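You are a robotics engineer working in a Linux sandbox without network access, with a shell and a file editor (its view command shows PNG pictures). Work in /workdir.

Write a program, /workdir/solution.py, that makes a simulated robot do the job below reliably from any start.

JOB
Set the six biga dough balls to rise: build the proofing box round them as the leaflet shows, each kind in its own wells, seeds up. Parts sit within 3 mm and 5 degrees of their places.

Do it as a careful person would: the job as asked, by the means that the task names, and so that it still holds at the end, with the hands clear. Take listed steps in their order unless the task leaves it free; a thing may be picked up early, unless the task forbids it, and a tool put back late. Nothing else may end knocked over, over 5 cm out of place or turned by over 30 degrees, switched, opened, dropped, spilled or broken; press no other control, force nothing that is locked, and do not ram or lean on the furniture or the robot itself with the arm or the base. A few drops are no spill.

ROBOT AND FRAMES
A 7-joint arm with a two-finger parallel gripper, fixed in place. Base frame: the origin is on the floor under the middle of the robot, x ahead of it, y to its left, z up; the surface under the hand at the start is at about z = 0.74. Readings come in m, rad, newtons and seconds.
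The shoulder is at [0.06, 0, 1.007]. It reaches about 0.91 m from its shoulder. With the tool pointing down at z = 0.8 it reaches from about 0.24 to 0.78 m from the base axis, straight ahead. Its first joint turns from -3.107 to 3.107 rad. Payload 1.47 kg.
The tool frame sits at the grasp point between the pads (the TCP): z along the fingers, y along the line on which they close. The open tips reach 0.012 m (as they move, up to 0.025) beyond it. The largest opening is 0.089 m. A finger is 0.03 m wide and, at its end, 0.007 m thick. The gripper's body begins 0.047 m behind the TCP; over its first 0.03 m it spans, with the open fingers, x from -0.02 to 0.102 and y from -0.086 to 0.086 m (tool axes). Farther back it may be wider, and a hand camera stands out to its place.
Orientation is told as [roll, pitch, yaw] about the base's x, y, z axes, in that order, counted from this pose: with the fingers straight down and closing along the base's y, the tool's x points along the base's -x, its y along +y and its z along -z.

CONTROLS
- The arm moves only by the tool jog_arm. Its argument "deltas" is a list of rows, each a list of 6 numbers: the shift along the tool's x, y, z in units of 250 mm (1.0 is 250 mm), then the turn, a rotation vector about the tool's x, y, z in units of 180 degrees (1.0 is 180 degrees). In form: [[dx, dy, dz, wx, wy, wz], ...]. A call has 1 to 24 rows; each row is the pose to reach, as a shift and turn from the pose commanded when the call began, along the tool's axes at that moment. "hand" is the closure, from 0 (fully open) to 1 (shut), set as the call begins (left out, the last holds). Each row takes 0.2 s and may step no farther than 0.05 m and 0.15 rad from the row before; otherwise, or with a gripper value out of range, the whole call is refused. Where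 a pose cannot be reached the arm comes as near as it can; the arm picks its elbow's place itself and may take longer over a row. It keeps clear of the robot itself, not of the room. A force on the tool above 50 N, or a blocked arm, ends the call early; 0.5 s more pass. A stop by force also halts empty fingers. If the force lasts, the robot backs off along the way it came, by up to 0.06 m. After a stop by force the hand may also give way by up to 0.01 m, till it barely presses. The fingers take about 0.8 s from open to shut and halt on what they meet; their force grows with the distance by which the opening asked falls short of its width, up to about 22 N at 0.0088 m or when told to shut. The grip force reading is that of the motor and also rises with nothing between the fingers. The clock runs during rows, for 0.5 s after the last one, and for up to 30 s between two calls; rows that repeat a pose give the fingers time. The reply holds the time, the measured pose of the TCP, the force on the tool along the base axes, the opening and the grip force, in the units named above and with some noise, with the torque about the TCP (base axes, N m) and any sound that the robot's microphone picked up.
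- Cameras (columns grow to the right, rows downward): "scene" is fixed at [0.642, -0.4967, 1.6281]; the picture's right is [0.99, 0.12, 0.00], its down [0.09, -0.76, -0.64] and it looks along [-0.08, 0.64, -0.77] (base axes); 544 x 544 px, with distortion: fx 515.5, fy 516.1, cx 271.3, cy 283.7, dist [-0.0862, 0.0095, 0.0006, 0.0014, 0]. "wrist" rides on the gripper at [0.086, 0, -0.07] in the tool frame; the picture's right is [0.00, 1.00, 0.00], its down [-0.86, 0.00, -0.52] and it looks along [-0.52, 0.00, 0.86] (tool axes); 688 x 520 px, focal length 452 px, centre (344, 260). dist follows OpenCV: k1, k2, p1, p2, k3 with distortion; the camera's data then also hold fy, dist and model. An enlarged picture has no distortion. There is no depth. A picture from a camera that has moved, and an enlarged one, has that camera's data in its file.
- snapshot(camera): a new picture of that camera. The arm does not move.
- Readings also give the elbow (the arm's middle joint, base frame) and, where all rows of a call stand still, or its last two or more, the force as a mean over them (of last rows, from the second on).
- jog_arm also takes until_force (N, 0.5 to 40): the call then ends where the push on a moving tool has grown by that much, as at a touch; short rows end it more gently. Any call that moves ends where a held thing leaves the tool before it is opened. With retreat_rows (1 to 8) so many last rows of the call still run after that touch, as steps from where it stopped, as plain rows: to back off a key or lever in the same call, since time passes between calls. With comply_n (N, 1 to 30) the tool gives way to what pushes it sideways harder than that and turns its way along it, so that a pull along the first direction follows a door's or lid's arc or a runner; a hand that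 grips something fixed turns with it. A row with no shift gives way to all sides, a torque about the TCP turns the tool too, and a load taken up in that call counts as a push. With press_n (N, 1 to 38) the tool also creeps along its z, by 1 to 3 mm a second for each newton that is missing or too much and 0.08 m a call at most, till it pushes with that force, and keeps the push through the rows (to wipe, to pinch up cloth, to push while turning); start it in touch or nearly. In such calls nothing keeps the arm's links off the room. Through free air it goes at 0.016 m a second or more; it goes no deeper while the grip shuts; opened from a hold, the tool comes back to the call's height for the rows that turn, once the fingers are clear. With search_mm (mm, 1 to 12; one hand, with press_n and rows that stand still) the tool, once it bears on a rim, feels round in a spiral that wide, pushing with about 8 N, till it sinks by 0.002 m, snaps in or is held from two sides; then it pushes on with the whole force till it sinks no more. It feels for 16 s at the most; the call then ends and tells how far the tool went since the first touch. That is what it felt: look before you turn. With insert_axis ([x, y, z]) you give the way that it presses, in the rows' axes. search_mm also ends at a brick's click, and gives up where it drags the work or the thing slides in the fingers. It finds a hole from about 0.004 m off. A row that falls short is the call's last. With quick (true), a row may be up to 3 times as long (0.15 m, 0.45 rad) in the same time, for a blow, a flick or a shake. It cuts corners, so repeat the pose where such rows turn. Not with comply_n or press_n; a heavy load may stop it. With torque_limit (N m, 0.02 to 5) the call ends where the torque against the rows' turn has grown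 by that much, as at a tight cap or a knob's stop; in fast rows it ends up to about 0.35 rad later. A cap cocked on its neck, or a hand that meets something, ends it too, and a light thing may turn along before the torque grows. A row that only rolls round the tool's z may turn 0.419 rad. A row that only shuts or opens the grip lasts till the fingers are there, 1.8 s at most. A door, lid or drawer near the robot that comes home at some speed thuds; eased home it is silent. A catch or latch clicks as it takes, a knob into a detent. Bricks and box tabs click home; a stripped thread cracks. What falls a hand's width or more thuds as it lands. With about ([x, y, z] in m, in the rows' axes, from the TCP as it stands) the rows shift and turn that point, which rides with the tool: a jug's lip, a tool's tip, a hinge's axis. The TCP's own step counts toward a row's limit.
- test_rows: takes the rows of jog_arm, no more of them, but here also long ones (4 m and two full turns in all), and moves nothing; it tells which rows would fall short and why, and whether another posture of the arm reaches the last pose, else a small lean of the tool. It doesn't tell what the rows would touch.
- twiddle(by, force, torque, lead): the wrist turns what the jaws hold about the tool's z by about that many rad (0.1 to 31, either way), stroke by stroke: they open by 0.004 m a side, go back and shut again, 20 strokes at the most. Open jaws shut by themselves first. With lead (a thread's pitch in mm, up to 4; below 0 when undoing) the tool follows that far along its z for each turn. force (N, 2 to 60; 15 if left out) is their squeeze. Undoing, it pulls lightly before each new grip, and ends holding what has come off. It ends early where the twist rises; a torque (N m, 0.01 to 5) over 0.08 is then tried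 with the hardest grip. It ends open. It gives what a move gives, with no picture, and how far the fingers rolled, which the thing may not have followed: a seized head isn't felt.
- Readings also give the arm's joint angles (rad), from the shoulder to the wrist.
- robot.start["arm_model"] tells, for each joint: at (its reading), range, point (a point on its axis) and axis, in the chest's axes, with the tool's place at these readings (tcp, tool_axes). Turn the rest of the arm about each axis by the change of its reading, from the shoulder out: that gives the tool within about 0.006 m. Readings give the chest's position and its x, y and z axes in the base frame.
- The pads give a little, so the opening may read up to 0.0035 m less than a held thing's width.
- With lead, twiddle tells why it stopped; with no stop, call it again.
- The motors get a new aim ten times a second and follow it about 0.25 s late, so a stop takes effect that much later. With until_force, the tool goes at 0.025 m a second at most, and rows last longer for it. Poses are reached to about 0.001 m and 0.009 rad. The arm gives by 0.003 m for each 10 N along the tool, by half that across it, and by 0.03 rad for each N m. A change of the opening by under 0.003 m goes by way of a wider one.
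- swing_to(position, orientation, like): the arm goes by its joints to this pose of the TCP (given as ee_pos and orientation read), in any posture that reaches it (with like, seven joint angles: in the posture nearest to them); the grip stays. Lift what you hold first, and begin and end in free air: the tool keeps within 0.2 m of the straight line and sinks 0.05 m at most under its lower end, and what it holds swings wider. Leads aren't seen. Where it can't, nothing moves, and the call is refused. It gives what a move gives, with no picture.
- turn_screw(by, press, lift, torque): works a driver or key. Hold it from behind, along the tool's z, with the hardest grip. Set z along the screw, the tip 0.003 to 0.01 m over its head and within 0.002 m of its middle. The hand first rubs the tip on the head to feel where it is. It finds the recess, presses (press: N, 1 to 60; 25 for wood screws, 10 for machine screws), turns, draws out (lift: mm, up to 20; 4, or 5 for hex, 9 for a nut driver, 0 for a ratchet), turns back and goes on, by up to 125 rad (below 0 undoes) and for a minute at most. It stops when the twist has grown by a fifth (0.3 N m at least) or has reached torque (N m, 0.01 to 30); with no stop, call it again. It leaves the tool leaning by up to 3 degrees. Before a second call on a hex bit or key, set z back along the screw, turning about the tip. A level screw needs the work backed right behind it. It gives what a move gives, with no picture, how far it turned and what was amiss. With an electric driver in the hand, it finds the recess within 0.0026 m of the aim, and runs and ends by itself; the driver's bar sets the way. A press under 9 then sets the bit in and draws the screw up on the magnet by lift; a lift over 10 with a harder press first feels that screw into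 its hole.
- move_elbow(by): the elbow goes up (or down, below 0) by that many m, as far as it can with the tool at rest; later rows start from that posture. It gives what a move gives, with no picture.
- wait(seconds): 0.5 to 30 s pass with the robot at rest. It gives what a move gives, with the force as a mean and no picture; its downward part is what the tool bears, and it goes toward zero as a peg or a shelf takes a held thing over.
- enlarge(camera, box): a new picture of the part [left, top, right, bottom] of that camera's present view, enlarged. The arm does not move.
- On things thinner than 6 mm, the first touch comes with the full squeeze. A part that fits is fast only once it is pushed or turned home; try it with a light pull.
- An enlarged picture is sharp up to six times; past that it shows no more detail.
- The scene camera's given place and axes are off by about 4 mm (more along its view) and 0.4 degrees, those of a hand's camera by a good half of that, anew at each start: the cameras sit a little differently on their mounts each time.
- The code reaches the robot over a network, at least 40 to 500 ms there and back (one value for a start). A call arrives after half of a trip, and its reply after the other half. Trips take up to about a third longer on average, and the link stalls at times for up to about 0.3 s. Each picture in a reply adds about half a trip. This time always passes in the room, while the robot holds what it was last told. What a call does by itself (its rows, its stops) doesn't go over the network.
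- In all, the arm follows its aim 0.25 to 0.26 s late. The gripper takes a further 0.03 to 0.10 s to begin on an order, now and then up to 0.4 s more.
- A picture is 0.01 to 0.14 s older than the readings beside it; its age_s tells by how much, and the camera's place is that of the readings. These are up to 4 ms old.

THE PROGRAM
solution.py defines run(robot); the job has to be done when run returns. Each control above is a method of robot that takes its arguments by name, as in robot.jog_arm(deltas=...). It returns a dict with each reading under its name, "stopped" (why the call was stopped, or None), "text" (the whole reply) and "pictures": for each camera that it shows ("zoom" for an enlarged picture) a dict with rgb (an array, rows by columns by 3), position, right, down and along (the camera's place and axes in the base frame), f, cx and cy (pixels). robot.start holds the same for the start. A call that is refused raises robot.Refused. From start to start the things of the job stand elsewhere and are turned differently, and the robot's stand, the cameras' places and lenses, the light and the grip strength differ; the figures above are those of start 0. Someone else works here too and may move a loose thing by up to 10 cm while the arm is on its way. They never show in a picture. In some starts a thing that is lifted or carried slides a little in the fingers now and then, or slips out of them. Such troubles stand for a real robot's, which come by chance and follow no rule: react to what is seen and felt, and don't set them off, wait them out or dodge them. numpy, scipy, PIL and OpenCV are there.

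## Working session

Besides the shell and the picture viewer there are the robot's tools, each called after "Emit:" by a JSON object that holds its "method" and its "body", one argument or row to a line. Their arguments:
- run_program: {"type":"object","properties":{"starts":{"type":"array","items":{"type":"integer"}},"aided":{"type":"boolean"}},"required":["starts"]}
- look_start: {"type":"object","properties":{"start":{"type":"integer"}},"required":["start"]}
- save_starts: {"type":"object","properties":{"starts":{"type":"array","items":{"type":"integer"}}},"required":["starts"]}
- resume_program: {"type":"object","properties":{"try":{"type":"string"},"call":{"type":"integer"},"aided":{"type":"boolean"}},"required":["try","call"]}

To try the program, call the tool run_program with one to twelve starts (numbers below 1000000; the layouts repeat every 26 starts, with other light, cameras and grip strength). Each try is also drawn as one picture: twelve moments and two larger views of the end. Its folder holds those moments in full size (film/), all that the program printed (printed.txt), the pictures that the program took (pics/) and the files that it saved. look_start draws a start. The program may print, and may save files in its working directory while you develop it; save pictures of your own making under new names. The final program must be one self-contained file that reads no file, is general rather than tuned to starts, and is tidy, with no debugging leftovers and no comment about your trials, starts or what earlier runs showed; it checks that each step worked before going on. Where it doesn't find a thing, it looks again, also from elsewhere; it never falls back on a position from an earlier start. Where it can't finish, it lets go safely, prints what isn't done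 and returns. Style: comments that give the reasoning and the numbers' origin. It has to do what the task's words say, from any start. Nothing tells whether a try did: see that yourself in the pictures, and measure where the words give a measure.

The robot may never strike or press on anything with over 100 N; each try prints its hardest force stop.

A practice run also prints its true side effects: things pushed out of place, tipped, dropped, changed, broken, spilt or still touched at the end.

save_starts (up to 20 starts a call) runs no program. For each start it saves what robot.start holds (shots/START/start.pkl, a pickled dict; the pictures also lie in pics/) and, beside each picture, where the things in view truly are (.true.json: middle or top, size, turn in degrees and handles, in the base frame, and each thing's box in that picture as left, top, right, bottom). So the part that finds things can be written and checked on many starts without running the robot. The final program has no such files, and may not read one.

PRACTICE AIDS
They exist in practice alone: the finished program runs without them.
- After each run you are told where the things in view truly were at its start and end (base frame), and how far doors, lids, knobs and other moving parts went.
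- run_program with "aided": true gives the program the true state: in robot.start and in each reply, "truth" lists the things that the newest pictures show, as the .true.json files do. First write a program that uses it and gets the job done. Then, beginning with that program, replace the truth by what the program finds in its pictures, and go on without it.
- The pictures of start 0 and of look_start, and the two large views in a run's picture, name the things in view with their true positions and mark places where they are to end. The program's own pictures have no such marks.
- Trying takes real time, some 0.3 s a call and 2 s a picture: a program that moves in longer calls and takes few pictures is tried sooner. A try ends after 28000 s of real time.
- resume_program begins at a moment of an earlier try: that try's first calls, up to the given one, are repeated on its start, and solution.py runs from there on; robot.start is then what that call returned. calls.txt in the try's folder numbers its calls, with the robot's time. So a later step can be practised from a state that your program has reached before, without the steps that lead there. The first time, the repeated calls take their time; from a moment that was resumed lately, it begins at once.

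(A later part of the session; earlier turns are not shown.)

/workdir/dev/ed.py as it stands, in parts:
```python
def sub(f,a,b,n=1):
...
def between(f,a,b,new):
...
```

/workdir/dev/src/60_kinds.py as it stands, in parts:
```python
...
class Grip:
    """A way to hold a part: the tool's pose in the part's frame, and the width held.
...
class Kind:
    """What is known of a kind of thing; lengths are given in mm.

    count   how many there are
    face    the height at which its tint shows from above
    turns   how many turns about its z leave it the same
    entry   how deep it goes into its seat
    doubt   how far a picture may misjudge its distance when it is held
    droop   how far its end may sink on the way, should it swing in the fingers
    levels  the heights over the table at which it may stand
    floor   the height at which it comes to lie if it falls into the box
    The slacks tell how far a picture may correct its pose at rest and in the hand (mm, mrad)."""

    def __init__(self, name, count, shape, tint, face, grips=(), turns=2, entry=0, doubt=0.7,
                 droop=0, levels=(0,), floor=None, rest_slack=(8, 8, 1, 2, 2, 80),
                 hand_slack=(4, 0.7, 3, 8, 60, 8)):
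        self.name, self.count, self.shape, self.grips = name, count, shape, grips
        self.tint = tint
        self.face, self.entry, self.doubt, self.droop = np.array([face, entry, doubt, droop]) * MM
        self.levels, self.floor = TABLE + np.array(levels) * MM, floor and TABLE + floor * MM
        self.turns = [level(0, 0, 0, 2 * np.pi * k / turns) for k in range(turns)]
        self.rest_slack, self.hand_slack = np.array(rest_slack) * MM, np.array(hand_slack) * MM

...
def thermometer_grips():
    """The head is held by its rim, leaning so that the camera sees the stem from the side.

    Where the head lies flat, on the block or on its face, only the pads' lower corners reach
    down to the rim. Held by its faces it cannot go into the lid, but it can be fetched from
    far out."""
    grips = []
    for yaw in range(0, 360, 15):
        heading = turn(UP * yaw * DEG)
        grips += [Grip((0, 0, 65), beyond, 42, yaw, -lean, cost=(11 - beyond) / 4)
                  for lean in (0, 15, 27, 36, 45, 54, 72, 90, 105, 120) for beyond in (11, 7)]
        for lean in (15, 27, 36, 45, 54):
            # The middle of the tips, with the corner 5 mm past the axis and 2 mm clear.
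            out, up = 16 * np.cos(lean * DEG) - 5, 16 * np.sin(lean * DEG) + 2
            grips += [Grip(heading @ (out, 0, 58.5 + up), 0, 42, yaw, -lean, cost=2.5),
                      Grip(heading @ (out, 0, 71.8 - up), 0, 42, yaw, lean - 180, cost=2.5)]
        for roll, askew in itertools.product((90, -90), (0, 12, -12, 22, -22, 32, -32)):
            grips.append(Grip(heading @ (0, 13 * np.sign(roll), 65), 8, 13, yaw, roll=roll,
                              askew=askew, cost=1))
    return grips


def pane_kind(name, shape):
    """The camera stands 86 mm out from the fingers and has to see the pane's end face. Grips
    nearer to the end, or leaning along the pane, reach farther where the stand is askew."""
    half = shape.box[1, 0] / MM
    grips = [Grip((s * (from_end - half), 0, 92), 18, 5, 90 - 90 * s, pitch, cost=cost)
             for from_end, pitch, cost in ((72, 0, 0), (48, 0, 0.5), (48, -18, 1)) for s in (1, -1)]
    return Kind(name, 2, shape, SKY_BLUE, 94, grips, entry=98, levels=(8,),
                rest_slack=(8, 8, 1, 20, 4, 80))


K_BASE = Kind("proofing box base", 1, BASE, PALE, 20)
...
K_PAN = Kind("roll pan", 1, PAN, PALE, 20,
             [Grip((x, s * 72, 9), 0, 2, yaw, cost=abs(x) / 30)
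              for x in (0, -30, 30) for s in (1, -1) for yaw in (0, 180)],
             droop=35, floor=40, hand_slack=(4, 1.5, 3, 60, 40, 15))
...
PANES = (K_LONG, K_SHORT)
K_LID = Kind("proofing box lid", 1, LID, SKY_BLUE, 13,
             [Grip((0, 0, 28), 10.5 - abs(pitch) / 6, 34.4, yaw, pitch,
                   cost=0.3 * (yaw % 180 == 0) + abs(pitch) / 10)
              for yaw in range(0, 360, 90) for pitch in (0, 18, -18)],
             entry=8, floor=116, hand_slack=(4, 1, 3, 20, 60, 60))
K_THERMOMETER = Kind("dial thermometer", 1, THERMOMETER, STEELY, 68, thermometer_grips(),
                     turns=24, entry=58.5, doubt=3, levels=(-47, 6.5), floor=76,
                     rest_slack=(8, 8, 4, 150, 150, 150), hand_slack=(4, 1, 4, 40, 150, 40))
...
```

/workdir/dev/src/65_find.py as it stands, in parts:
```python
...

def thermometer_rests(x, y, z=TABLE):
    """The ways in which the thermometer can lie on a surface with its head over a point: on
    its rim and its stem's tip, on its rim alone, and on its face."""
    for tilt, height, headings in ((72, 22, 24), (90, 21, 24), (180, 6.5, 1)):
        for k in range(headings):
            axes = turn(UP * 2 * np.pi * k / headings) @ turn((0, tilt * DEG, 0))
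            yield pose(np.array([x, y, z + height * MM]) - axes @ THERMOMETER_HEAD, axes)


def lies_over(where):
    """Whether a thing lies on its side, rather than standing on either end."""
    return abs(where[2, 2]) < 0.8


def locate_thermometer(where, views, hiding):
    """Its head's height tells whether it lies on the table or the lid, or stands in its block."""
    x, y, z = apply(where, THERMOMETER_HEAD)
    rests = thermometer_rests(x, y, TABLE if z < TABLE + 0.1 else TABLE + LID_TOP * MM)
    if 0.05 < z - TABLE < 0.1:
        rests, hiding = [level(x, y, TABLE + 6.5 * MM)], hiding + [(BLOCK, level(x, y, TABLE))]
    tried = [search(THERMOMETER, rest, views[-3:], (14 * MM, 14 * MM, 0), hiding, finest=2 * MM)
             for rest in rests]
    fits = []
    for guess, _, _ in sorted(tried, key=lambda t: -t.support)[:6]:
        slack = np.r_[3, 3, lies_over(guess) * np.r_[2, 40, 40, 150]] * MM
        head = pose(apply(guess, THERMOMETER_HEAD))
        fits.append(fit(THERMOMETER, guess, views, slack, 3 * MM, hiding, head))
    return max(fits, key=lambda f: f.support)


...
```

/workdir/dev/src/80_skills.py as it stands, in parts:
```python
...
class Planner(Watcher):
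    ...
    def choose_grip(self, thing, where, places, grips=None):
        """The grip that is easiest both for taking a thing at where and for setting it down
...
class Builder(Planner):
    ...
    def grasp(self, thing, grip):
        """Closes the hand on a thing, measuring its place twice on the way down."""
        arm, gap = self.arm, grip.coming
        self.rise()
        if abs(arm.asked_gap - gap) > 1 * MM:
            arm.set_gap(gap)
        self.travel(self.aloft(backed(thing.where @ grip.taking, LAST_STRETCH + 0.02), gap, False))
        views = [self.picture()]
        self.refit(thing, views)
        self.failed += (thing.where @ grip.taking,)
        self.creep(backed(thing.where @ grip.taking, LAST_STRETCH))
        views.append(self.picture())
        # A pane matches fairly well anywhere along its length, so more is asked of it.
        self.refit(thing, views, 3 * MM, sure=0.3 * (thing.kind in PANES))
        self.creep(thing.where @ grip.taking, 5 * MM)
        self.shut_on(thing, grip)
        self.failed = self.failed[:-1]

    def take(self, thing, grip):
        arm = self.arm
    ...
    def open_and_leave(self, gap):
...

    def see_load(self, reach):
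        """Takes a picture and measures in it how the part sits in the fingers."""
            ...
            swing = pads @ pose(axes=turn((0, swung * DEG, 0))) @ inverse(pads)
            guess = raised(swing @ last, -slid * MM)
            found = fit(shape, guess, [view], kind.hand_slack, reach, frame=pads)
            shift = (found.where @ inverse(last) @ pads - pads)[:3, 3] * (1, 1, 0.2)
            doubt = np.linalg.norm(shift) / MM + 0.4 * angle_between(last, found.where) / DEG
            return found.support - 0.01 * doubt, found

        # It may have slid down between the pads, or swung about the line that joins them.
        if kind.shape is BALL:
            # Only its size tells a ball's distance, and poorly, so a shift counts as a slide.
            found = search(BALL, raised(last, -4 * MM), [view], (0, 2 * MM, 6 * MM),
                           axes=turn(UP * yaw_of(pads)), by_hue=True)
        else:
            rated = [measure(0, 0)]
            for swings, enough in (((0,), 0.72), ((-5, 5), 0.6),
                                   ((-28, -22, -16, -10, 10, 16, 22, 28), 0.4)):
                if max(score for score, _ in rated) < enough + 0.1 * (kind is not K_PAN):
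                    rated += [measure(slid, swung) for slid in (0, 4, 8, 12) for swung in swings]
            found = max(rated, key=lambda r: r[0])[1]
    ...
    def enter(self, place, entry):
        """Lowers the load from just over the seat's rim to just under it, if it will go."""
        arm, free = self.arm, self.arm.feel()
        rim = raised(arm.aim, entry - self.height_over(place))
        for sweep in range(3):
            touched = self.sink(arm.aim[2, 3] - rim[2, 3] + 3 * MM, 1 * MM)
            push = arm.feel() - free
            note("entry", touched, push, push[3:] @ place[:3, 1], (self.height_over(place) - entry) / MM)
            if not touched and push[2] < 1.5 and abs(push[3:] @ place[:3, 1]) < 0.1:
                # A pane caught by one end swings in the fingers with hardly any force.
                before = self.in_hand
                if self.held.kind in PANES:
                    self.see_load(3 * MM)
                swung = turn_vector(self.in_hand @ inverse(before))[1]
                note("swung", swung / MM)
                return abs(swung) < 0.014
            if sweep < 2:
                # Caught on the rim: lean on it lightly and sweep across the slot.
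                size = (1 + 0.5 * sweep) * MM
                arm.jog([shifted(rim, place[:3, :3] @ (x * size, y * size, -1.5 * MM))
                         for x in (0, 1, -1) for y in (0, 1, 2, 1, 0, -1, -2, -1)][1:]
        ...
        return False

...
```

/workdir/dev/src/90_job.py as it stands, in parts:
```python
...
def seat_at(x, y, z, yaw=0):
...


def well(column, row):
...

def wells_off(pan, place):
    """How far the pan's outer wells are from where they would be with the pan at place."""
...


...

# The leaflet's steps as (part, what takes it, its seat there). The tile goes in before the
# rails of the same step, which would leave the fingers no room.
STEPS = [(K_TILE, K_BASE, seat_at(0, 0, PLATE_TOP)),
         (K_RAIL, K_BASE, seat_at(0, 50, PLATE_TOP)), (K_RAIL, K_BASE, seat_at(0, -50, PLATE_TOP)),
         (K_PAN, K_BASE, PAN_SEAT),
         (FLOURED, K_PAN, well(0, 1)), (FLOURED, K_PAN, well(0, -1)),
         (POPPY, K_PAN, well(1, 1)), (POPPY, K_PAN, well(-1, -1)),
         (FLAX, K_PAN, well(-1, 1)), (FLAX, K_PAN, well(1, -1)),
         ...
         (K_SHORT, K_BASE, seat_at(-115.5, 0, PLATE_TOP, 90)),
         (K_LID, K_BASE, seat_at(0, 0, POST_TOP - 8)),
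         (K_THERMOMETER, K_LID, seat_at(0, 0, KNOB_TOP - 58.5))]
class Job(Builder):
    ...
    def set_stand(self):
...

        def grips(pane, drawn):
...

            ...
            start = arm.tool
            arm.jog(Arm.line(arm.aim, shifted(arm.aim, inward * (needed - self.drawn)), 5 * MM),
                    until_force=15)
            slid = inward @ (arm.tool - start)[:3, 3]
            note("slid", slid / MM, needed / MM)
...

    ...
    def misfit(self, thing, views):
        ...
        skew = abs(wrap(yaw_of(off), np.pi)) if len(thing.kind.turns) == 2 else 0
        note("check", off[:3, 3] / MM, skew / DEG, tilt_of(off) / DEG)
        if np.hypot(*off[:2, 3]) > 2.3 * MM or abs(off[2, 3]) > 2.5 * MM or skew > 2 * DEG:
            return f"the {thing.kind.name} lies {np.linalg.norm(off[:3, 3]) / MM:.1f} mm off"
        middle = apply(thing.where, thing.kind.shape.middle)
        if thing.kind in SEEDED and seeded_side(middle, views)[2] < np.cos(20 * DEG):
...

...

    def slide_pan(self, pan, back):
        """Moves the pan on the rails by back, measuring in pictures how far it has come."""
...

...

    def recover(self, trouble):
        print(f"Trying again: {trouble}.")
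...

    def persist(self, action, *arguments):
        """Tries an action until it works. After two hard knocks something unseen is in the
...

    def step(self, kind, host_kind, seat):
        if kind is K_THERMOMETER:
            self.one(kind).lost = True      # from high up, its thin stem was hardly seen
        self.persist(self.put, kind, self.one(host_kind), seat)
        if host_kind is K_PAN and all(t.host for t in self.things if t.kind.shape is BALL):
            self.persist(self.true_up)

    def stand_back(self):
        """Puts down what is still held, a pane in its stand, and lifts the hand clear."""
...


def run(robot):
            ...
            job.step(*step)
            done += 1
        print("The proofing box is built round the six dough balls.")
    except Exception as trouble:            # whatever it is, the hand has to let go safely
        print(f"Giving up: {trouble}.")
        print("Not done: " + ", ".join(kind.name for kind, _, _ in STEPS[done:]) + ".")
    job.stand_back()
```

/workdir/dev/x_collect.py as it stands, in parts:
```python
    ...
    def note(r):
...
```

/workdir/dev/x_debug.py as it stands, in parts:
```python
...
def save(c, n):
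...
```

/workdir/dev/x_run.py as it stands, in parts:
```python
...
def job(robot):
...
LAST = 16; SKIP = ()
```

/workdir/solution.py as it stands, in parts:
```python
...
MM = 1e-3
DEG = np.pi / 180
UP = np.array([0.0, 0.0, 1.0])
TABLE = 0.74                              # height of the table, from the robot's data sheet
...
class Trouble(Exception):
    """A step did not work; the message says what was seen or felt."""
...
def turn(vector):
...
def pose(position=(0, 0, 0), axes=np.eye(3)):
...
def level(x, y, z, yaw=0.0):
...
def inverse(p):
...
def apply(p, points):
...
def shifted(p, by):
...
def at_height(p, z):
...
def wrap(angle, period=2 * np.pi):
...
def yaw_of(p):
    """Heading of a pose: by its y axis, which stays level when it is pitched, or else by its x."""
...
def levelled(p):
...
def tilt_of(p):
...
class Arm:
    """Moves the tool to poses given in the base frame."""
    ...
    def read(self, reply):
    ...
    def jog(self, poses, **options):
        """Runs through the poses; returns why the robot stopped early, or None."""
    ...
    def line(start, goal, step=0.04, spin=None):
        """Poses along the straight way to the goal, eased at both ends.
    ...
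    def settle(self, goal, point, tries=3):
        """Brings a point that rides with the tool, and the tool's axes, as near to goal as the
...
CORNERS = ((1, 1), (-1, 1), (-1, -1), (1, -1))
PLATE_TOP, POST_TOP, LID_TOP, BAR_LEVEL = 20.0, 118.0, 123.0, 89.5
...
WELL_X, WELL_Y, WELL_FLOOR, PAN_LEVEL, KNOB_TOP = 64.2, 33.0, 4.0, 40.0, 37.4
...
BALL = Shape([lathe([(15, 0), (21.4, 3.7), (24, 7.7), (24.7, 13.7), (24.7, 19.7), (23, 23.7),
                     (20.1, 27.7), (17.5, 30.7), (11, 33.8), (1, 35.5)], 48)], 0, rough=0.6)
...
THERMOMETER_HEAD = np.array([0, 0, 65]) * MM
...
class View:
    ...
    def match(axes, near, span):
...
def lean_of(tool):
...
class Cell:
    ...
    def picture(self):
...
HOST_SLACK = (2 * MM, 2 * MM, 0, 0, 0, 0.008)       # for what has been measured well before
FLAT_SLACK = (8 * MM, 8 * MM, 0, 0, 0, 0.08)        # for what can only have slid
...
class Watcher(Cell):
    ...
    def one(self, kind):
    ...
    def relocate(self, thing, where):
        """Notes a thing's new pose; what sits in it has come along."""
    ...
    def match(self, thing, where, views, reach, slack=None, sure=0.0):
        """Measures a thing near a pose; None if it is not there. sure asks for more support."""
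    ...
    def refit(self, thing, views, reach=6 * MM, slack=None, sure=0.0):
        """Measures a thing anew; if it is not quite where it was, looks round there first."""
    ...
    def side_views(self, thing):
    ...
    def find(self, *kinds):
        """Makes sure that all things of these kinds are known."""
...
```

```bash
cd /workdir/dev; cat src/10_geom.py src/20_arm.py src/40_parts.py
```

```text
"""Builds the proofing box round six dough balls, in the order of its leaflet.

All seeing is done with the hand's camera. The table is first mapped from above, where each
part is found by its tint and then measured by matching a model of its edges. The same match
on the box's base gives the camera's true mounting. Each part is measured again on the way
down to it, in the fingers, together with its seat, and at last in its place. A part that has
been moved, has slipped out or lies askew is looked for and taken anew.

The file goes from the bottom up: poses, arm, shapes, vision, kinds of things, and then a
chain of classes (Cell, Watcher, Planner, Builder, Job) of which each adds one skill.
"""

import itertools
from collections import namedtuple

import cv2
import numpy as np
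from scipy.spatial import ConvexHull, KDTree
from scipy.spatial.transform import Rotation

MM = 1e-3
DEG = np.pi / 180
UP = np.array([0.0, 0.0, 1.0])
TABLE = 0.74                              # height of the table, from the robot's data sheet
FINGERS_DOWN = np.diag([-1.0, 1.0, -1.0])  # the tool's axes at orientation [0, 0, 0]


class Trouble(Exception):
    """A step did not work; the message says what was seen or felt."""


# --------------------------------------------------------------------------------------
# Poses are 4 x 4 matrices
# --------------------------------------------------------------------------------------

def turn(vector):
    return cv2.Rodrigues(np.asarray(vector, float))[0]


def turn_vector(matrix):
    return Rotation.from_matrix(matrix[:3, :3]).as_rotvec()


def pose(position=(0, 0, 0), axes=np.eye(3)):
    result = np.eye(4)
    result[:3, :3], result[:3, 3] = axes, position
    return result


def level(x, y, z, yaw=0.0):
    return pose((x, y, z), turn(UP * yaw))


def inverse(p):
    return pose(-p[:3, :3].T @ p[:3, 3], p[:3, :3].T)


def apply(p, points):
    return np.asarray(points) @ p[:3, :3].T + p[:3, 3]


def shifted(p, by):
    return pose(p[:3, 3] + by, p[:3, :3])


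def raised(p, by):
    return shifted(p, UP * by)


def at_height(p, z):
    return raised(p, z - p[2, 3])


def wrap(angle, period=2 * np.pi):
    return (angle + period / 2) % period - period / 2


def yaw_of(p):
    """Heading of a pose: by its y axis, which stays level when it is pitched, or else by its x."""
    return np.arctan2(-p[0, 1], p[1, 1]) if abs(p[2, 1]) < 0.8 else np.arctan2(p[1, 0], p[0, 0])


def levelled(p):
    return level(*p[:3, 3], yaw_of(p))


def tilt_of(p):
    return np.arccos(np.clip(p[2, 2], -1, 1))


def distance(a, b):
    return np.linalg.norm(a[:3, 3] - b[:3, 3])


def angle_between(a, b):
    return np.linalg.norm(turn_vector(inverse(a) @ b))


def tool_axes(yaw, pitch=0.0):
    """Fingers down, camera looking towards yaw. Pitch raises the camera over the fingers."""
    return turn(UP * yaw) @ turn((0, pitch, 0)) @ FINGERS_DOWN


def unit(v):
    return v / np.maximum(np.linalg.norm(v, axis=-1, keepdims=True), 1e-12)


# --------------------------------------------------------------------------------------
# The arm
# --------------------------------------------------------------------------------------

FULL_GAP = 0.0888
SHIFT_STEP, TURN_STEP = 1 * MM, 0.009     # how finely the arm can be moved (data sheet)


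def whole_steps(values, step):
    """Rounds to whole steps, a little towards zero so that noise causes no hunting."""
    return np.sign(values) * np.floor(np.abs(values) / step + 0.42) * step


def tip_depth(gap):
    """How far the finger tips stand beyond the TCP. The fingers swing on links, so the
    depth follows a circle through 12 mm (open) and 25 mm (nearly shut)."""
    return 0.0253 - 0.053 + np.sqrt(0.053 ** 2 - (gap / 2 - 0.0093) ** 2)


def wrist_of(tool):
    return tool[:3, 3] - 0.25 * tool[:3, 2]


def tool_pose(reading):
    angles = Rotation.from_euler("xyz", reading["orientation"])
    return pose(reading["ee_pos"], angles.as_matrix() @ FINGERS_DOWN)


class Arm:
    """Moves the tool to poses given in the base frame."""

    def __init__(self, robot):
        self.robot = robot
        self.reading = robot.start
        self.aim = self.tool               # the pose last commanded; jog rows count from it
        self.asked_gap = self.gap
        self.knocks = 0                    # how often the robot has stopped at a hard push
        model = robot.start["arm_model"]
        chest = pose(robot.start["chest position"], np.transpose(robot.start["chest axes"]))
        self.rest = np.array(model["at"])
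        self.rest_tool = pose(apply(chest, model["tcp"]), self.tool[:3, :3])
        self.pivots = apply(chest, model["point"])
        self.axes = unit(np.array(model["axis"]) @ chest[:3, :3].T)
        self.limits = np.array(model["range"])

    @property
    def tool(self):
        return tool_pose(self.reading)

    @property
    def gap(self):
        return self.reading["finger_gap"]

    @property
    def joints(self):
        return np.array(self.reading["joint angles"])

    def bearing(self, point):
        """Direction and distance of a point from the shoulder, seen from above."""
        d = np.asarray(point)[:2] - self.pivots[0, :2]
        return np.arctan2(d[1], d[0]), np.hypot(*d)

    def forward(self, joints):
        """The tool's pose and the 6 x 7 Jacobian at these joint angles."""
        link, axes, pivots = np.eye(4), np.empty((7, 3)), np.empty((7, 3))
        for k, change in enumerate(joints - self.rest):
            axes[k], pivots[k] = link[:3, :3] @ self.axes[k], apply(link, self.pivots[k])
            r = turn(self.axes[k] * change)
            link = link @ pose(self.pivots[k] - r @ self.pivots[k], r)
        tool = link @ self.rest_tool
        return tool, np.vstack([np.cross(axes, tool[:3, 3] - pivots).T, axes.T])

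    def posture(self, goal, spare=0.1):
        """Joint angles for a pose with the elbow straight up, or None.

        The joints must have spare (rad) to their ends, to the stretched arm (joint 4 at 0.4)
        and to the straight wrist (joint 6 at 0), so that small corrections remain possible."""
        wrist = wrist_of(goal)
        if np.linalg.norm(wrist - self.pivots[0]) > 0.76:
            return None
        heading, _ = self.bearing(wrist)
        q = np.array([heading, 0.4, 0, 1.6, 0, 1.2, wrap(heading - yaw_of(goal) - np.pi)])
        free = [0, 1, 3, 4, 5, 6]
        for _ in range(20):
            tool, jacobian = self.forward(q)
            error = np.r_[goal[:3, 3] - tool[:3, 3], turn_vector(goal @ inverse(tool))]
            if np.abs(error).max() < 3e-4:
                q[6] = wrap(q[6])
                margins = np.r_[q - self.limits[:, 0], self.limits[:, 1] - q,
                                (q[3] - 0.4) / 2, q[5] / 1.5]
                return q if margins.min() > spare else None
            j = jacobian[:, free]
            step = np.linalg.solve(j.T @ j + 1e-5 * np.eye(6), j.T @ error)
            q[free] += step * min(1, 0.5 / np.abs(step).max())
        return None

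    def within_reach(self, goal):
        """The pose, leaning outward (or inward, if near) as far as the arm needs to get there."""
        heading, radius = self.bearing(goal[:3, 3])
        for lean in np.arange(0, 25, 3) * DEG * np.sign(radius - 0.4):
            leaning = pose(goal[:3, 3], turn(turn(UP * heading) @ (0, -lean, 0)) @ goal[:3, :3])
            if self.posture(leaning, 0.2) is not None:
                return leaning
        return goal

    def read(self, reply):
        self.reading = reply
        self.knocks += "passed its limit" in (reply["stopped"] or "")

    def jog(self, poses, **options):
        """Runs through the poses; returns why the robot stopped early, or None."""
        for first in range(0, len(poses), 20):
            part = poses[first:first + 20]
            local = [inverse(self.aim) @ p for p in part]
            rows = [np.r_[p[:3, 3] / 0.25, turn_vector(p) / np.pi].tolist() for p in local]
            self.read(self.robot.jog_arm(deltas=rows, **options))
            start, self.aim = self.aim, part[-1]
            if (self.reading["stopped"] or distance(self.aim, self.tool) > 6 * MM
                    or angle_between(self.aim, self.tool) > 0.05):
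                # After a touch the robot aims at how far it got along its way; after any
                # other stop, at where it stands.
                way = unit(self.aim[:3, 3] - start[:3, 3])
                got = shifted(start, way * (way @ (self.tool - start)[:3, 3]))
                self.aim = got if "row's line" in self.reading["text"] else self.tool
                return self.reading["stopped"] or "the arm fell short"
        return None

    @staticmethod
    def line(start, goal, step=0.04, spin=None):
        """Poses along the straight way to the goal, eased at both ends.

        spin is the turn about the vertical, where the short way round is not wanted."""
        spin = wrap(yaw_of(goal) - yaw_of(start)) if spin is None else spin
        lean = turn_vector(turn(-UP * spin) @ goal[:3, :3] @ start[:3, :3].T)
        rows = max(distance(start, goal) / step, (abs(spin) + np.linalg.norm(lean)) / 0.14)
        speeds = np.ones(max(int(np.ceil(rows)), 1))
        if len(speeds) > 2:
            speeds = np.r_[0.5, speeds[1:], 0.5]
        return [pose(start[:3, 3] + s * (goal[:3, 3] - start[:3, 3]),
                     turn(UP * spin * s) @ turn(lean * s) @ start[:3, :3])
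                for s in np.cumsum(speeds) / speeds.sum()]

    def move(self, *corners, step=0.04, spin=None):
        """Straight moves through free air. Each corner's row is repeated, so that the arm
        comes to rest there and does not cut it."""
        stop = self.jog([p for start, goal in zip((self.aim, *corners), corners)
                         for p in self.line(start, goal, step, spin) + [goal]])
        if stop:
            raise Trouble(f"a move ended early ({stop})")

    def settle(self, goal, point, tries=3):
        """Brings a point that rides with the tool, and the tool's axes, as near to goal as the
        drives allow. They move in whole steps, so the aim is changed by whole steps too."""
        for _ in range(tries):
            spin = whole_steps(turn_vector(goal @ inverse(self.tool)), TURN_STEP)
            turned = pose(self.tool[:3, 3], turn(spin) @ self.tool[:3, :3])
            shift = whole_steps(apply(goal, point) - apply(turned, point), SHIFT_STEP)
            note("settle", (apply(goal, point) - apply(self.tool, point)) / MM, turn_vector(goal @ inverse(self.tool)) / MM)
            if not (spin.any() or shift[:2].any() or abs(shift[2]) > SHIFT_STEP):
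                break
            self.move(pose(self.aim[:3, 3] + shift, turn(spin) @ self.aim[:3, :3]))

    def feel(self):
        """The mean force and torque on the tool at rest."""
        self.jog([self.aim] * 3)
        return np.r_[self.reading["force"], self.reading["moment"]]

    def spin_to(self, goal):
        """The turn about the vertical that keeps the last joint inside its range."""
        q = self.posture(goal)
        if q is None:
            raise Trouble("a pose is out of reach")
        short = wrap(yaw_of(goal) - yaw_of(self.aim))
        swept = self.bearing(goal[:3, 3])[0] - self.bearing(self.aim[:3, 3])[0]
        wanted = swept - (q[6] - self.joints[6])
        return wanted + wrap(short - wanted)

    def swing(self, goal):
        """A move by the joints, which also brings the elbow back up."""
        q = self.posture(goal)
        if q is None:
            raise Trouble("a pose is out of reach")
        angles = Rotation.from_matrix(goal[:3, :3] @ FINGERS_DOWN).as_euler("xyz")
        self.read(self.robot.swing_to(position=goal[:3, 3].tolist(), orientation=angles.tolist(),
                                      like=q.tolist()))
        self.aim = goal
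        if self.reading["stopped"] or distance(self.tool, goal) > 4 * MM:
            self.aim = self.tool
            raise Trouble(f"a swing ended early ({self.reading['stopped']})")

    def set_gap(self, gap):
        self.asked_gap = max(gap, 0)
        self.jog([self.aim], hand=float(np.clip(1 - gap / FULL_GAP, 0, 1)))


# Sizes in mm, measured on the parts with the hand's camera. Each part's origin is the
# middle of its underside, with x along its length.
CORNERS = ((1, 1), (-1, 1), (-1, -1), (1, -1))
PLATE_TOP, POST_TOP, LID_TOP, BAR_LEVEL = 20.0, 118.0, 123.0, 89.5


def mirrored(x, y):
    """A rectangle of the first quadrant, repeated in all four."""
    return [(sx * np.array(x), sy * np.array(y)) for sx, sy in CORNERS]


def make_base():
    """Plate and posts. Each post has two slots between thin lips."""
    tops = (mirrored((109.5, 123), (79.5, 93))
            + mirrored((102.5, 109.5), (79.5, 82.3)) + mirrored((102.5, 109.5), (88.7, 93))
            + mirrored((109.5, 112.3), (72.5, 79.5)) + mirrored((118.7, 123), (72.5, 79.5)))
    solids = [block((-123.2, 123.2), (-93.2, 93.2), (0, PLATE_TOP), 1.3)]
    solids += [block(x, y, (PLATE_TOP, POST_TOP)) for x, y in tops]
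    rim = [(102.5, 93), (102.5, 88.7), (109.5, 88.7), (109.5, 82.3), (102.5, 82.3),
           (102.5, 79.5), (109.5, 79.5), (109.5, 72.5), (112.3, 72.5), (112.3, 79.5),
           (118.7, 79.5), (118.7, 72.5), (123, 72.5), (123, 93)]
    marks = [marked(np.array(rim) * (sx, sy), POST_TOP, sx * sy) for sx, sy in CORNERS]
    seat = [(84.5, 38.5), (101, 38.5), (101, 61.5), (84.5, 61.5), (84.5, 57.7), (97, 57.7),
            (97, 42.3), (84.5, 42.3)]
    corner = [(61, 12), (65, 12), (65, 32), (45, 32), (45, 28), (61, 28)]
    for (rim, top), (sx, sy) in itertools.product(((seat, 29.7), (corner, 25.7)), CORNERS):
        marks.append(marked(np.array(rim) * (sx, sy), top, sx * sy))
    return Shape(solids, (0.5, 0, 0.5), marks, outlined=1)


def make_pan():
    """A floor, a thin wall, and a ring round each well. The metal mirrors the room, so only
    the flat tops of wall and rings, which are always bright, are used as edges."""
    solids = [block((-101, 101), (-71, 71), (0, 3))]
    for s in (1, -1):
        solids += [block((-100, 100), (s * 71, s * 73), (0, 23.7)),
                   block((s * 101, s * 103), (-70, 70), (0, 23.7))]
    marks = []
    for out, sign in ((2.1, 1), (-0.1, -1)):
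        for s in (1, -1):
            marks += [marked(s * np.array([(88, 71 + out), (-88, 71 + out)]), 23.7, sign, False),
                      marked(s * np.array([(101 + out, -58), (101 + out, 58)]), 23.7, sign, False)]
    for x, y in itertools.product((-WELL_X, 0, WELL_X), (-WELL_Y, WELL_Y)):
        solids.append(lathe([(28, 3), (28, 8.4)], 12, x, y))
        marks += [marked(circle(27.9, x, y), 8.4), marked(circle(25.9, x, y), 8.4, -1)]
    return Shape(solids, GREY, marks, outlined=0)


def make_pane(length, edge_on=False):
    """The blue bars along the top and the sides; the glass between them can hardly be seen.
    Seen edge on, as in the hand, the whole pane looks blue.

    Seen from above, only the lower ends and the dark seams between the bars tell where the
    pane is lengthwise. They are short, so they are counted several times."""
    x, y = length / 2, (-2.5, 2.5)
    bars = [block((-x, x), y, (0 if edge_on else BAR_LEVEL, 98))]
    bars += [block((s * x, s * (x - 12)), y, (0, 98)) for s in (-1, 1) if not edge_on]
    ends = [marked([(s * x, -2), (s * x, 2)], 0, s, False) for s in (1, -1)]
    seams = [marked([(at + 0.2 * s, -2), (at + 0.2 * s, 2)], 98, -s, False)
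             for at in (x - 12, 12 - x) for s in (1, -1)]
    return Shape(bars, BLUE, 6 * ends, 3 * seams, bulk=[block((-x, x), (-1, 1), (0, 98))])


def make_lid():
    """The blue frame, with a bevel down to the glass, and the knob's pale top with its hole.
    A lip 9 mm deep under the frame drops into the box."""
    rings = [(np.array(CORNERS) * (x, y), z) for x, y, z in
             ((123.2, 93.1, 9), (123.2, 93.1, 13.75), (105, 75, 13.75), (103.4, 73.4, 13))]
    bars = [Solid(np.array([(*ring[k + j], z) for j in (-1, 0) for ring, z in rings]) * MM)
            for k in range(4)]
    knob = [marked(circle(17.1), KNOB_TOP), marked(circle(3.25), KNOB_TOP - 2, -1)]
    bulk = [block((-109, 109), (-79, 79), (0, 13)), lathe([(17.2, 13), (17.2, KNOB_TOP)])]
    return Shape(bars, BLUE, shades=3 * knob, bulk=bulk, rough=0.4)


WELL_X, WELL_Y, WELL_FLOOR, PAN_LEVEL, KNOB_TOP = 64.2, 33.0, 4.0, 40.0, 37.4
BASE, PAN, LID = make_base(), make_pan(), make_lid()
LONG_PANE, SHORT_PANE = make_pane(217), make_pane(157)
EDGE_ON = {LONG_PANE: make_pane(217, True), SHORT_PANE: make_pane(157, True)}
TILE = Shape([block((-60, 60), (-27, 27), (0, 17), 0.9)], (1, -1, 0), rough=0.3)
RAIL = Shape([block((-96, 96), (-7, 7), (0, 20), 0.6)], (1, 0, -1))
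ON_SIDE = pose((0, 10 * MM, 7 * MM), turn((90 * DEG, 0, 0)))        # a rail that has fallen over
BALL = Shape([lathe([(15, 0), (21.4, 3.7), (24, 7.7), (24.7, 13.7), (24.7, 19.7), (23, 23.7),
                     (20.1, 27.7), (17.5, 30.7), (11, 33.8), (1, 35.5)], 48)], 0, rough=0.6)
THERMOMETER = Shape([lathe([(0.9, 0), (2.5, 2.3), (2.5, 58.5)], 16),
                     lathe([(19.6, 58.5), (21, 60), (21, 70.5), (19.2, 71.8)], 48)],
                    0, shades=[marked(circle(19.1), 71.8)])
THERMOMETER_HEAD = np.array([0, 0, 65]) * MM
BLOCK = Shape([block((-24, 24), (-24, 24), (0, 65))], (1, -1, 0))
RACK = Shape([block((-58, 58), (-76, 76), (0, 32))], (1, 0, -1), rough=1.5)
BOARD = Shape([block((-120, 120), (-77.5, 77.5), (0, 12))], (1, -1, 0))
LEAFLET = Shape([Solid(np.array([(x, y, z) for x in (-210, 210)
                                 for y, z in ((-96, 0), (38, 265), (96, 0))]) * MM)],
                (1, -1, 1), spacing=8)
```

```bash
cd /workdir/dev; cat ed.py; cat build.py; cat x_run.py; cat res.py; grep -n "class Filled" -A28 src/30_shapes.py; cat src/55_match.py | head -120
```

```text
def sub(f,a,b,n=1):
    p='/workdir/dev/src/'+f; s=open(p).read(); assert s.count(a)>=1,(f,a)
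    if n==1: assert s.count(a)==1,(f,a,s.count(a))
    open(p,'w').write(s.replace(a,b))
def between(f,a,b,new):
    p='/workdir/dev/src/'+f; s=open(p).read(); i=s.index(a); j=s.index(b,i) if b else len(s)
    open(p,'w').write(s[:i]+new+s[j:])
import glob,sys,re
def build(extra=(),out='/workdir/solution.py',skip=(),clean=False):
    fs=[f for f in sorted(glob.glob('/workdir/dev/src/*.py')) if not any(s in f for s in skip)]
    s='\n\n\n'.join(open(f).read().strip('\n') for f in fs+list(extra))+'\n'
    if clean: s=re.sub(r'(?m)^ *note\(.*\n','',s)
    open(out,'w').write(s)
if __name__=='__main__':
    build(sys.argv[1:],clean=len(sys.argv)==1); build((),'/workdir/dev/S.py')


def run(robot):
    robot = Spy(robot)
    try: job(robot)
    except Exception: print(traceback.format_exc()[-500:])
    dump()
def job(robot):
    c = Job(robot); first = 0
    if robot.start['clock'] > 1:
        first = resume(c)
    else:
        c.persist(c.get_ready)
        print('lost', [t.kind.name for t in c.things if t.lost])
    LOG.append(('lens', c.lens.fix))
    try:
        for n, step in list(enumerate(STEPS))[first:LAST]:
            if n in SKIP: continue
            note('=====', n, step[0].name, 'after call', robot.n); save(c, n); robot.limit = robot.n + 320
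            c.step(*step)
        save(c, LAST); print('DONE', robot.n)
    except Trouble as t:
        print('GIVE UP at', n, t)
    robot.limit = 1e9
    c.stand_back()
LAST = 16; SKIP = ()
import sys,pickle,glob,numpy as np
sys.path.insert(0,'/workdir/dev')
from build import build
d=glob.glob('/workdir/runs/'+sys.argv[1]+'*')[0]; n=int(sys.argv[2]); last=int(sys.argv[3]) if len(sys.argv)>3 else 16
drv=sys.argv[4] if len(sys.argv)>4 else 'dev/x_run.py'
st=[e[1] for e in pickle.load(open(d+'/log.pkl','rb')) if e[0]=='state' and e[1]['n']==n][0]
model=pickle.load(open('/workdir/shots/0/start.pkl','rb'))['arm_model']
open('/tmp/x_state.py','w').write('STATE = pickle.loads(%r)\nMODEL = %r\nLAST = %d\n'%(pickle.dumps(st),model,last))
build(['dev/x_debug.py',drv,'/tmp/x_state.py']); build((),'/workdir/dev/S.py')
print(d,'call',st['call']-1,st['clock'])
145:class Filled:
146-    """A shape with what sits in it, as (shape, pose in its frame), to be matched as one.
147-
148-    All these parts hide edges. The panes' top bars also add their own: they sit snugly, and
149-    of the filled base little else shows but its plate, whose two edges are easily confused."""
150-
151-    def __init__(self, shape, riders):
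152-        self.parts, self.rough = [(shape, np.eye(4)), *riders], shape.rough
153-
154-    def edges(self, eye):
155-        found = [unhidden(self.parts[0][0].edges(eye), eye, self.parts[1:])]
156-        covered = any(shape is LID for shape, _ in self.parts)
157-        for k, (shape, where) in enumerate(self.parts):
158-            if shape in (LONG_PANE, SHORT_PANE) and not covered:
159-                rows = shape.edges(apply(inverse(where), eye))
160-                rows = rows[rows[:, 0, 2] > (BAR_LEVEL - 0.1) * MM]
161-                rows[:, :3] = rows[:, :3] @ where[:3, :3].T
162-                rows[:, 0] += where[:3, 3]
163-                found.append(unhidden(rows, eye, self.parts[:k] + self.parts[k + 1:]))
164-        return np.vstack(found)
165-
166-
SEED_LINE = 14 * MM                       # the seeds reach down to about a ball's widest part


def speckle(grey, scale):
    """From 0 to 1, how thickly bright specks lie round each pixel; bright lines don't count."""
    half = int(SPECK * scale) // 2 + 2
    lines = [cv2.morphologyEx(grey, cv2.MORPH_OPEN, cv2.line(
        np.zeros((2 * half + 1,) * 2, np.uint8), half + end, half - end, 1))
        for end in circle(half, sides=16)[:8].round().astype(int)]
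    return np.minimum(blurred(np.minimum(grey - np.max(lines, 0), 0.25), 2 * MM * scale) / 0.04, 1)


def ball_share(hues, inside, outside):
    """For each pixel, from 0 to 1, how much commoner its hue is inside a ball than outside."""
    bins = np.clip(hues / 0.015 + 64, 0, 127).astype(int) @ (128, 1)

    def frequency(mask):
        counts = np.bincount(bins[mask], minlength=128 * 128).reshape(128, 128)
        return blurred(counts / max(mask.sum(), 1), 1.5).ravel() + 1e-5

    return np.float32(frequency(inside) / (frequency(inside) + frequency(outside)))[bins]


def outline_scores(view, shape, where, shifts, hiding, width, by_hue):
    """For each shift of a shape, how well its edges stand out in the view (0 to 1), and the
    share of them that can be seen. Colours are compared width (m) either side of an edge."""
    rows = visible_edges(view, shape, where, hiding, most=110)
    if len(rows) < 12:
        return np.zeros((2, len(shifts)))
    pixels, depth = view.project(apply(where, rows[:, 0]) + shifts[:, None])
    scale = view.focal[0] / np.median(depth)
    across = max(width * scale, 1.0)
    normal = edge_normals(view, where, rows) * across
    # Only the part of the picture that is needed gets filtered.
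    low = np.clip(pixels.min((0, 1)) - 10 * MM * scale, 0, view.size - 8).astype(int)
    high = np.clip(pixels.max((0, 1)) + 10 * MM * scale, 8, view.size).astype(int)
    part, at = np.s_[low[1]:high[1], low[0]:high[0]], pixels - low

    def step(picture):
        picture = blurred(picture, 0.5 * across)
        return sample(picture, at - normal) - sample(picture, at + normal)

    def contrast(picture):
        change = step(picture)
        grey = change.mean(2, keepdims=True)
        size = np.sqrt(np.square(grey[..., 0]) + 4 * np.square(change - grey).sum(2))
        return size / (size + 0.1)          # a faint edge counts nearly as much as a sharp one

    score = contrast(view.log[part])
    if shape is BALL:
        # Seeds make edges everywhere, so the seeded part is judged without its specks.
        plain, pace = despeckled(view.log[part], SPECK * scale), unit(normal) * MM * scale
        score = np.where(rows[:, 0, 2] > SEED_LINE, contrast(plain), score)
        if by_hue:
            free, span = view.free[part] > 0, np.abs(shifts).max()
            middle = view.project(apply(where, BALL.middle))[0] - low
            radius = np.hypot(*(np.indices(free.shape)[::-1] - middle[:, None, None])) / scale
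            share = ball_share(view.hues[part], free & (radius < max(20 * MM - span, 10 * MM)),
                               free & (np.abs(radius - 33.5 * MM - span / 2) < 6.5 * MM))
            # Poppy seeds have nearly the pan's hue, so specks within the outline count too.
            seeds = speckle(view.log[part].mean(2), scale)
            score = 0.3 * score + 0.7 * step(share) + 0.25 * sample(seeds, at - 5 * pace)
        else:
            # Specks beyond the outline show that it is in the wrong place.
            specks = blurred(np.minimum((view.log[part] - plain).mean(2), 0.3), MM * scale)
            score -= 2 * sample(specks, at + 3 * pace)
    seen = sample(view.free, pixels) * ((pixels > 2) & (pixels < view.size - 3)).all(2)
    return np.array([(score * seen).sum(1) / np.maximum(seen.sum(1), 0.7 * len(rows)),
                     np.full(len(shifts), min(len(rows) / 60, 1))])


def search(shape, where, views, spans, hiding=(), axes=np.eye(3), finest=0.5 * MM, by_hue=False):
    """Tries all shifts within spans (m, along axes), first on a coarse grid, then on finer
    ones round the best. Unlike fit, this cannot be caught by a wrong edge nearby.

    by_hue is for a ball seen against the pan, whose rings and gleams make edges too."""
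    spans, step = np.array(spans, float), max(max(spans) / 8, 2 * MM)
    while True:
        steps = [step * np.arange(-n, n + 1) for n in np.floor(spans / step + 0.5)]
        shifts = np.stack(np.meshgrid(*steps), -1).reshape(-1, 3) @ axes.T
        score, share = np.stack([outline_scores(view, shape, where, shifts, hiding,
                                                max(0.6 * step, MM), by_hue) for view in views], 1)
        mean = (score * share).sum(0) / np.maximum(share.sum(0), 1)
        best = np.argmax(mean)
        where = shifted(where, shifts[best])
        if step <= finest:
            return Fit(where, mean[best], score[-1, best])
        spans, step = np.minimum(spans, step), step / 2


def in_box(where):
    """Whether a pose lies higher than the board, and so on the box's base or above it."""
    return where[2, 3] > TABLE + (PLATE_TOP - 1.5) * MM


def locate_ball(where, views, spans, hiding):
    """A ball's size tells its distance only to a few millimetres. So where it is found
    near the height of the table, the board or a well's floor, it is taken to stand on that."""
    found = search(BALL, where, views, spans, hiding, by_hue=in_box(where))
    for z in TABLE + np.array([0, BOARD.box[1, 2], (PAN_LEVEL + WELL_FLOOR) * MM]):
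        if spans[2] and abs(found.where[2, 3] - z) < 4 * MM and tilt_of(where) < DEG:
            return search(BALL, at_height(found.where, z), views, (4 * MM, 4 * MM, 0), hiding,
                          by_hue=in_box(where))
    return found


def sphere(count):
    """Directions spread evenly all round, along a spiral."""
    z, angle = 1 - (2 * np.arange(count) + 1) / count, np.arange(count) * np.pi * (3 - np.sqrt(5))
    return np.c_[np.sqrt(1 - z * z) * np.cos(angle), np.sqrt(1 - z * z) * np.sin(angle), z]


def lean_towards(top):
    """The smallest turn that makes the z axis point along top."""
    return turn(unit(np.cross(UP, top)) * np.arccos(top[2]))


def seeded_side(middle, views):
    """The way in which a ball's top points: where it is grainy, and smooth on the far side."""
    tops, skin, radii = sphere(1200), sphere(300), BALL.box[1] - BALL.middle
```

```bash
cd /workdir/dev; cat > /tmp/e1.py <<'EOF'
from ed import *
between('90_job.py','def wells_off','# The leaflet\'s steps','''def apart(a, b):
    """How far two poses of a flat part are apart, as far out as the pan's outer wells."""
    wells = [well(*corner)[:3, 3] for corner in CORNERS]
    return np.hypot(*(apply(a, wells) - apply(b, wells)).T[:2]).max()


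PAN_SEAT, LID_SEAT = seat_at(0, 0, PAN_LEVEL), seat_at(0, 0, POST_TOP - 8)

''')
sub('90_job.py','(K_LID, K_BASE, seat_at(0, 0, POST_TOP - 8)),','(K_LID, K_BASE, LID_SEAT),')
between('90_job.py','    def slide_pan','    def recover','''    def slide(self, thing, handle, back):
        """Moves a loose part by back, measuring in pictures how far it has come. Where the
        hand hides too much of it, it is taken to have followed the hand."""
        arm = self.arm
        grip = self.choose_grip(handle, handle.where, [back @ handle.where])
        if not grip:
            raise Trouble(f"there is no way to take the {handle.kind.name}")

        def measured(views):
            where = self.match(thing, thing.where, views, 3 * MM, FLAT_SLACK)
            self.relocate(thing, thing.where if where is None else where)
            note("slide", where is None, thing.where[:3, 3] / MM, yaw_of(thing.where) / DEG)
            return levelled(thing.where)

        views = self.grasp(handle, grip)
        try:
            goal = back @ measured(views)
            for _ in range(5):
                now, before = measured([self.picture()]), arm.tool
                if apart(now, goal) < 0.8 * MM:
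                    break
                arm.settle(goal @ inverse(now) @ before, (inverse(before) @ now)[:3, 3], tries=1)
                moved = levelled(arm.tool @ inverse(before) @ now)
                self.relocate(thing, at_height(moved, goal[2, 3]))
        finally:
            self.open_and_leave(grip.coming)

    def true_up(self, kind, seat, handle_kind):
        """Pan and lid lie loose, and setting things in them may have pushed them aside.
        Then they are slid back: the pan by its rim, the lid by the thermometer."""
        self.find(K_BASE, kind, handle_kind)
        base, thing, handle = self.one(K_BASE), self.one(kind), self.one(handle_kind)
        thing.host, thing.seat = base, seat
        for enough in np.array([1.6, 1.8, 2.3, 2.3]) * MM:
            views = self.side_views(thing)
            self.refit(base, views, 3 * MM, HOST_SLACK)
            self.refit(thing, views, 3 * MM, FLAT_SLACK, sure=0.2)
            place = min((base.where @ seat @ turned for turned in kind.turns),
                        key=lambda p: apart(thing.where, p))
            note("true_up", (inverse(place) @ thing.where)[:3, 3] / MM, wrap(yaw_of(thing.where) - yaw_of(place)) / DEG)
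            if handle is not thing:         # the posts keep the lid square; a stem cannot turn it
                place = level(*place[:3, 3], yaw_of(thing.where))
            if apart(thing.where, place) < enough:
                return
            back = at_height(place, thing.where[2, 3]) @ inverse(levelled(thing.where))
            self.slide(thing, handle, back)
        raise Trouble(f"the {kind.name} has been pushed out of its place")

''')
between('90_job.py','    def step(self','    def stand_back','''    def step(self, kind, host_kind, seat):
        if kind in PANES and not any(t.host for t in self.things if t.kind in PANES):
            self.persist(self.true_up, K_PAN, PAN_SEAT, K_PAN)      # before it is shut in
        if kind is K_THERMOMETER:
            self.one(kind).lost = True      # from high up, its thin stem was hardly seen
        self.persist(self.put, kind, self.one(host_kind), seat)

''')
sub('90_job.py','''            done += 1
        print("The''','''            done += 1
        job.persist(job.true_up, K_LID, LID_SEAT, K_THERMOMETER)
        print("The''')
sub('90_job.py','''        print("Not done: " + ", ".join(kind.name for kind, _, _ in STEPS[done:]) + ".")''','''        left = [kind.name for kind, _, _ in STEPS[done:]] + ["centring the lid"]
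        print(f"Not done: {', '.join(left)}.")''')
sub('90_job.py','''            arm.jog(Arm.line(arm.aim, shifted(arm.aim, inward * (needed - self.drawn)), 5 * MM),
                    until_force=15)
''','''            arm.jog(Arm.line(arm.aim, shifted(arm.aim, inward * (needed - self.drawn)), 5 * MM),
                    until_force=15)
''')
sub('90_job.py','''        note("check", off[:3, 3] / MM, skew / DEG, tilt_of(off) / DEG)
        if np.hypot(*off[:2, 3]) > 2.3 * MM or abs(off[2, 3]) > 2.5 * MM or skew > 2 * DEG:
            return f"the {thing.kind.name} lies {np.linalg.norm(off[:3, 3]) / MM:.1f} mm off"
''','''        miss = apply(off, UP * thing.kind.face) - UP * thing.kind.face      # where it is seen best
        note("check", miss / MM, skew / DEG, tilt_of(off) / DEG)
        if np.hypot(*miss[:2]) > 2.3 * MM or abs(miss[2]) > 2.5 * MM or skew > 2 * DEG:
            return f"the {thing.kind.name} lies {np.linalg.norm(miss) / MM:.1f} mm off"
''')
sub('80_skills.py','''        """Closes the hand on a thing, measuring its place twice on the way down."""''','''        """Closes the hand on a thing; returns the two views that measured it on the way down."""''')
sub('80_skills.py','''        self.failed = self.failed[:-1]
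''','''        self.failed = self.failed[:-1]
        return views
''')
sub('80_skills.py','''                # A pane caught by one end swings in the fingers with hardly any force.
                before = self.in_hand
                if self.held.kind in PANES:
                    self.see_load(3 * MM)
''','''                # Caught by an end, a pane or the thermometer swings with hardly any force.
                before = self.in_hand
                if self.held.kind.sway:
                    self.see_load(3 * MM)
''')
sub('80_skills.py','return abs(swung) < 0.014','return abs(swung) < self.held.kind.sway + 1e-6')
sub('80_skills.py','''            if kind.shape is BALL:
                break
        raise BadGrip''','''            if kind.shape is BALL or lean_of(place @ inverse(self.in_hand)) > 50 * DEG:
                break
        raise BadGrip''')
sub('60_kinds.py','''    levels  the heights''','''    sway    how far it may seem to swing as it enters, without being caught (mrad)
    levels  the heights''')
sub('60_kinds.py','droop=0, levels=(0,), floor=None, rest_slack','droop=0, sway=0, levels=(0,), floor=None, rest_slack')
sub('60_kinds.py','        self.tint = tint\n','        self.tint, self.sway = tint, sway * MM\n')
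sub('60_kinds.py','grips, entry=98, levels=(8,),','grips, entry=98, sway=14, levels=(8,),')
sub('60_kinds.py','entry=58.5, doubt=3, levels','entry=58.5, doubt=3, sway=140, levels')
sub('60_kinds.py','''    """The head is held by its rim, leaning so that the camera sees the stem from the side.

''','''    """The head is held by its rim, leaning so that the camera sees the stem from the side.
    Past 45 degrees the camera would look level, and misjudge how the stem hangs towards it.

''')
sub('60_kinds.py','for lean in (0, 15, 27, 36, 45, 54, 72, 90, 105, 120)','for lean in (0, 15, 27, 36, 45, 60, 72, 90, 105, 120)')
sub('60_kinds.py','''            grips += [Grip(heading @ (out, 0, 58.5 + up), 0, 42, yaw, -lean, cost=2.5),
                      Grip(heading @ (out, 0, 71.8 - up), 0, 42, yaw, lean - 180, cost=2.5)]
''','''            grips.append(Grip(heading @ (out, 0, 71.8 - up), 0, 42, yaw, lean - 180, cost=2.5))
            if lean <= 45:
                grips.append(Grip(heading @ (out, 0, 58.5 + up), 0, 42, yaw, -lean, cost=2.5))
''')
between('65_find.py','def thermometer_rests','def lies_over','''# How the thermometer can rest, as (tilt, height of its head in mm, headings to try). On any
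# surface: on its rim and its stem's tip, on its rim alone, on its face. On the lid also: in
# the knob, or propped against it.
LYING = ((72, 22, 24), (90, 21, 24), (180, 6.5, 1))
BY_THE_KNOB = ((0, 31, 1), (35, 53, 24), (48, 44, 24), (60, 33, 24))


def thermometer_rests(x, y, z=TABLE, ways=LYING):
    """Its poses on a surface at height z, with its head over a point."""
    for tilt, height, headings in ways:
        for k in range(headings):
            axes = turn(UP * 2 * np.pi * k / headings) @ turn((0, tilt * DEG, 0))
            yield pose(np.array([x, y, z + height * MM]) - axes @ THERMOMETER_HEAD, axes)


''')
sub('65_find.py','''    rests = thermometer_rests(x, y, TABLE if z < TABLE + 0.1 else TABLE + LID_TOP * MM)
    if 0.05 < z - TABLE < 0.1:
''','''    rests = thermometer_rests(x, y)
    if z > TABLE + 0.1:
        rests = thermometer_rests(x, y, TABLE + LID_TOP * MM, LYING + BY_THE_KNOB)
    elif z > TABLE + 0.05:
''')
EOF
PYTHONPATH=. python3 /tmp/e1.py; cd ..; python3 - <<'EOF'
import re
p='dev/x_run.py'; s=open(p).read()
s=s.replace("        save(c, LAST); print('DONE', robot.n)","        save(c, LAST)\n        if LAST == 16:\n            note('=====', 16, 'lid', 'after call', robot.n); robot.limit = robot.n + 200; n = 16\n            c.persist(c.true_up, K_LID, LID_SEAT, K_THERMOMETER)\n        print('DONE', robot.n)")
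open(p,'w').write(s)
EOF
python3 dev/build.py; awk 'length>100' solution.py; cd dev; python3 -c "import S"; cat t105.py | head -50; ls ../runs | tail -60 | tr '\n' ' '
```

```text
import sys,pickle,glob,numpy as np,re
sys.path.insert(0,'dev')
from S import *
np.set_printoptions(suppress=True,precision=1,linewidth=200)
for d in sorted(glob.glob('runs/03[0-8]*')):
    try: L=pickle.load(open(d+'/log.pkl','rb'))
    except Exception: continue
    txt=open(d+'/log.txt').read()
    if '===== 15' not in txt or '===== 14' not in txt: continue
    t14=txt[txt.index('===== 14'):txt.index('===== 15')]; t15=txt[txt.index('===== 15'):]
    n15=int(re.search(r'call (\d+)',t15).group(1)); n14=int(re.search(r'call (\d+)',t14).group(1))
    V=[e for e in L if e[0]=='view' and e[4]]
    def tr(e,name):
        T=[t for t in e[4] if t['name']==name]; return T[0] if T else None
    base=[tr(e,'proofing box base') for e in V if tr(e,'proofing box base')][-1]
    lids=[(e[1],np.array(tr(e,'proofing box lid')['centre'])) for e in V if tr(e,'proofing box lid') and e[1]>n14]
    st=[e[1] for e in L if e[0]=='state'][-1]; R=st['things'][0][1][:2,:2]
    off=lambda c:(c-base['centre'])[:2]@R/MM
    held=[c for n,c in lids if 0.872<c[2]<0.886]
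    placed=[c for n,c in lids if n<=n15]
    th=[]
    for e in V:
        t=tr(e,'dial thermometer')
        if e[1]>n15 and t and np.hypot(*(np.array(t['centre'])-base['centre'])[:2])<0.012 and 0.9<t['centre'][2]<0.935:
            th.append((round(lean_of(e[2])/DEG),t.get('tilt_deg',t.get('tilt'))))
    ch=re.findall(r'check (\S+)',t14)
    print(d[5:],'lid held',off(held[-1]) if held else '','placed',off(placed[-1]),'meas',ch[-1:],'end',off(lids[-1][1]),'| therm',th,'entries',re.findall(r'entry (\w)',t15),re.findall(r'check (\S+)',t15))
print(V[-1][4][0])
031_start103 031_start79 031_start81 031_start91 031_start96 031_start99 032_start105 032_start124 032_start126 032_start75 032_start76 032_start77 032_start78 032_start80 032_start82 032_start83 033_start83 034_start211 034_start214 034_start215 034_start216 034_start217 034_start218 034_start219 034_start220 034_start221 034_start222 034_start224 034_start226 035_start15 035_start17 035_start19 035_start21 036_start15 036_start17 036_start19 037_start234 037_start235 037_start236 037_start239 037_start249 037_start251 037_start253 037_start255 037_start256 037_start258 038_start239 039_start256 040_start260 040_start261 040_start262 040_start263 040_start264 040_start265 040_start266 040_start267 040_start268 040_start269 040_start270 040_start271 
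```

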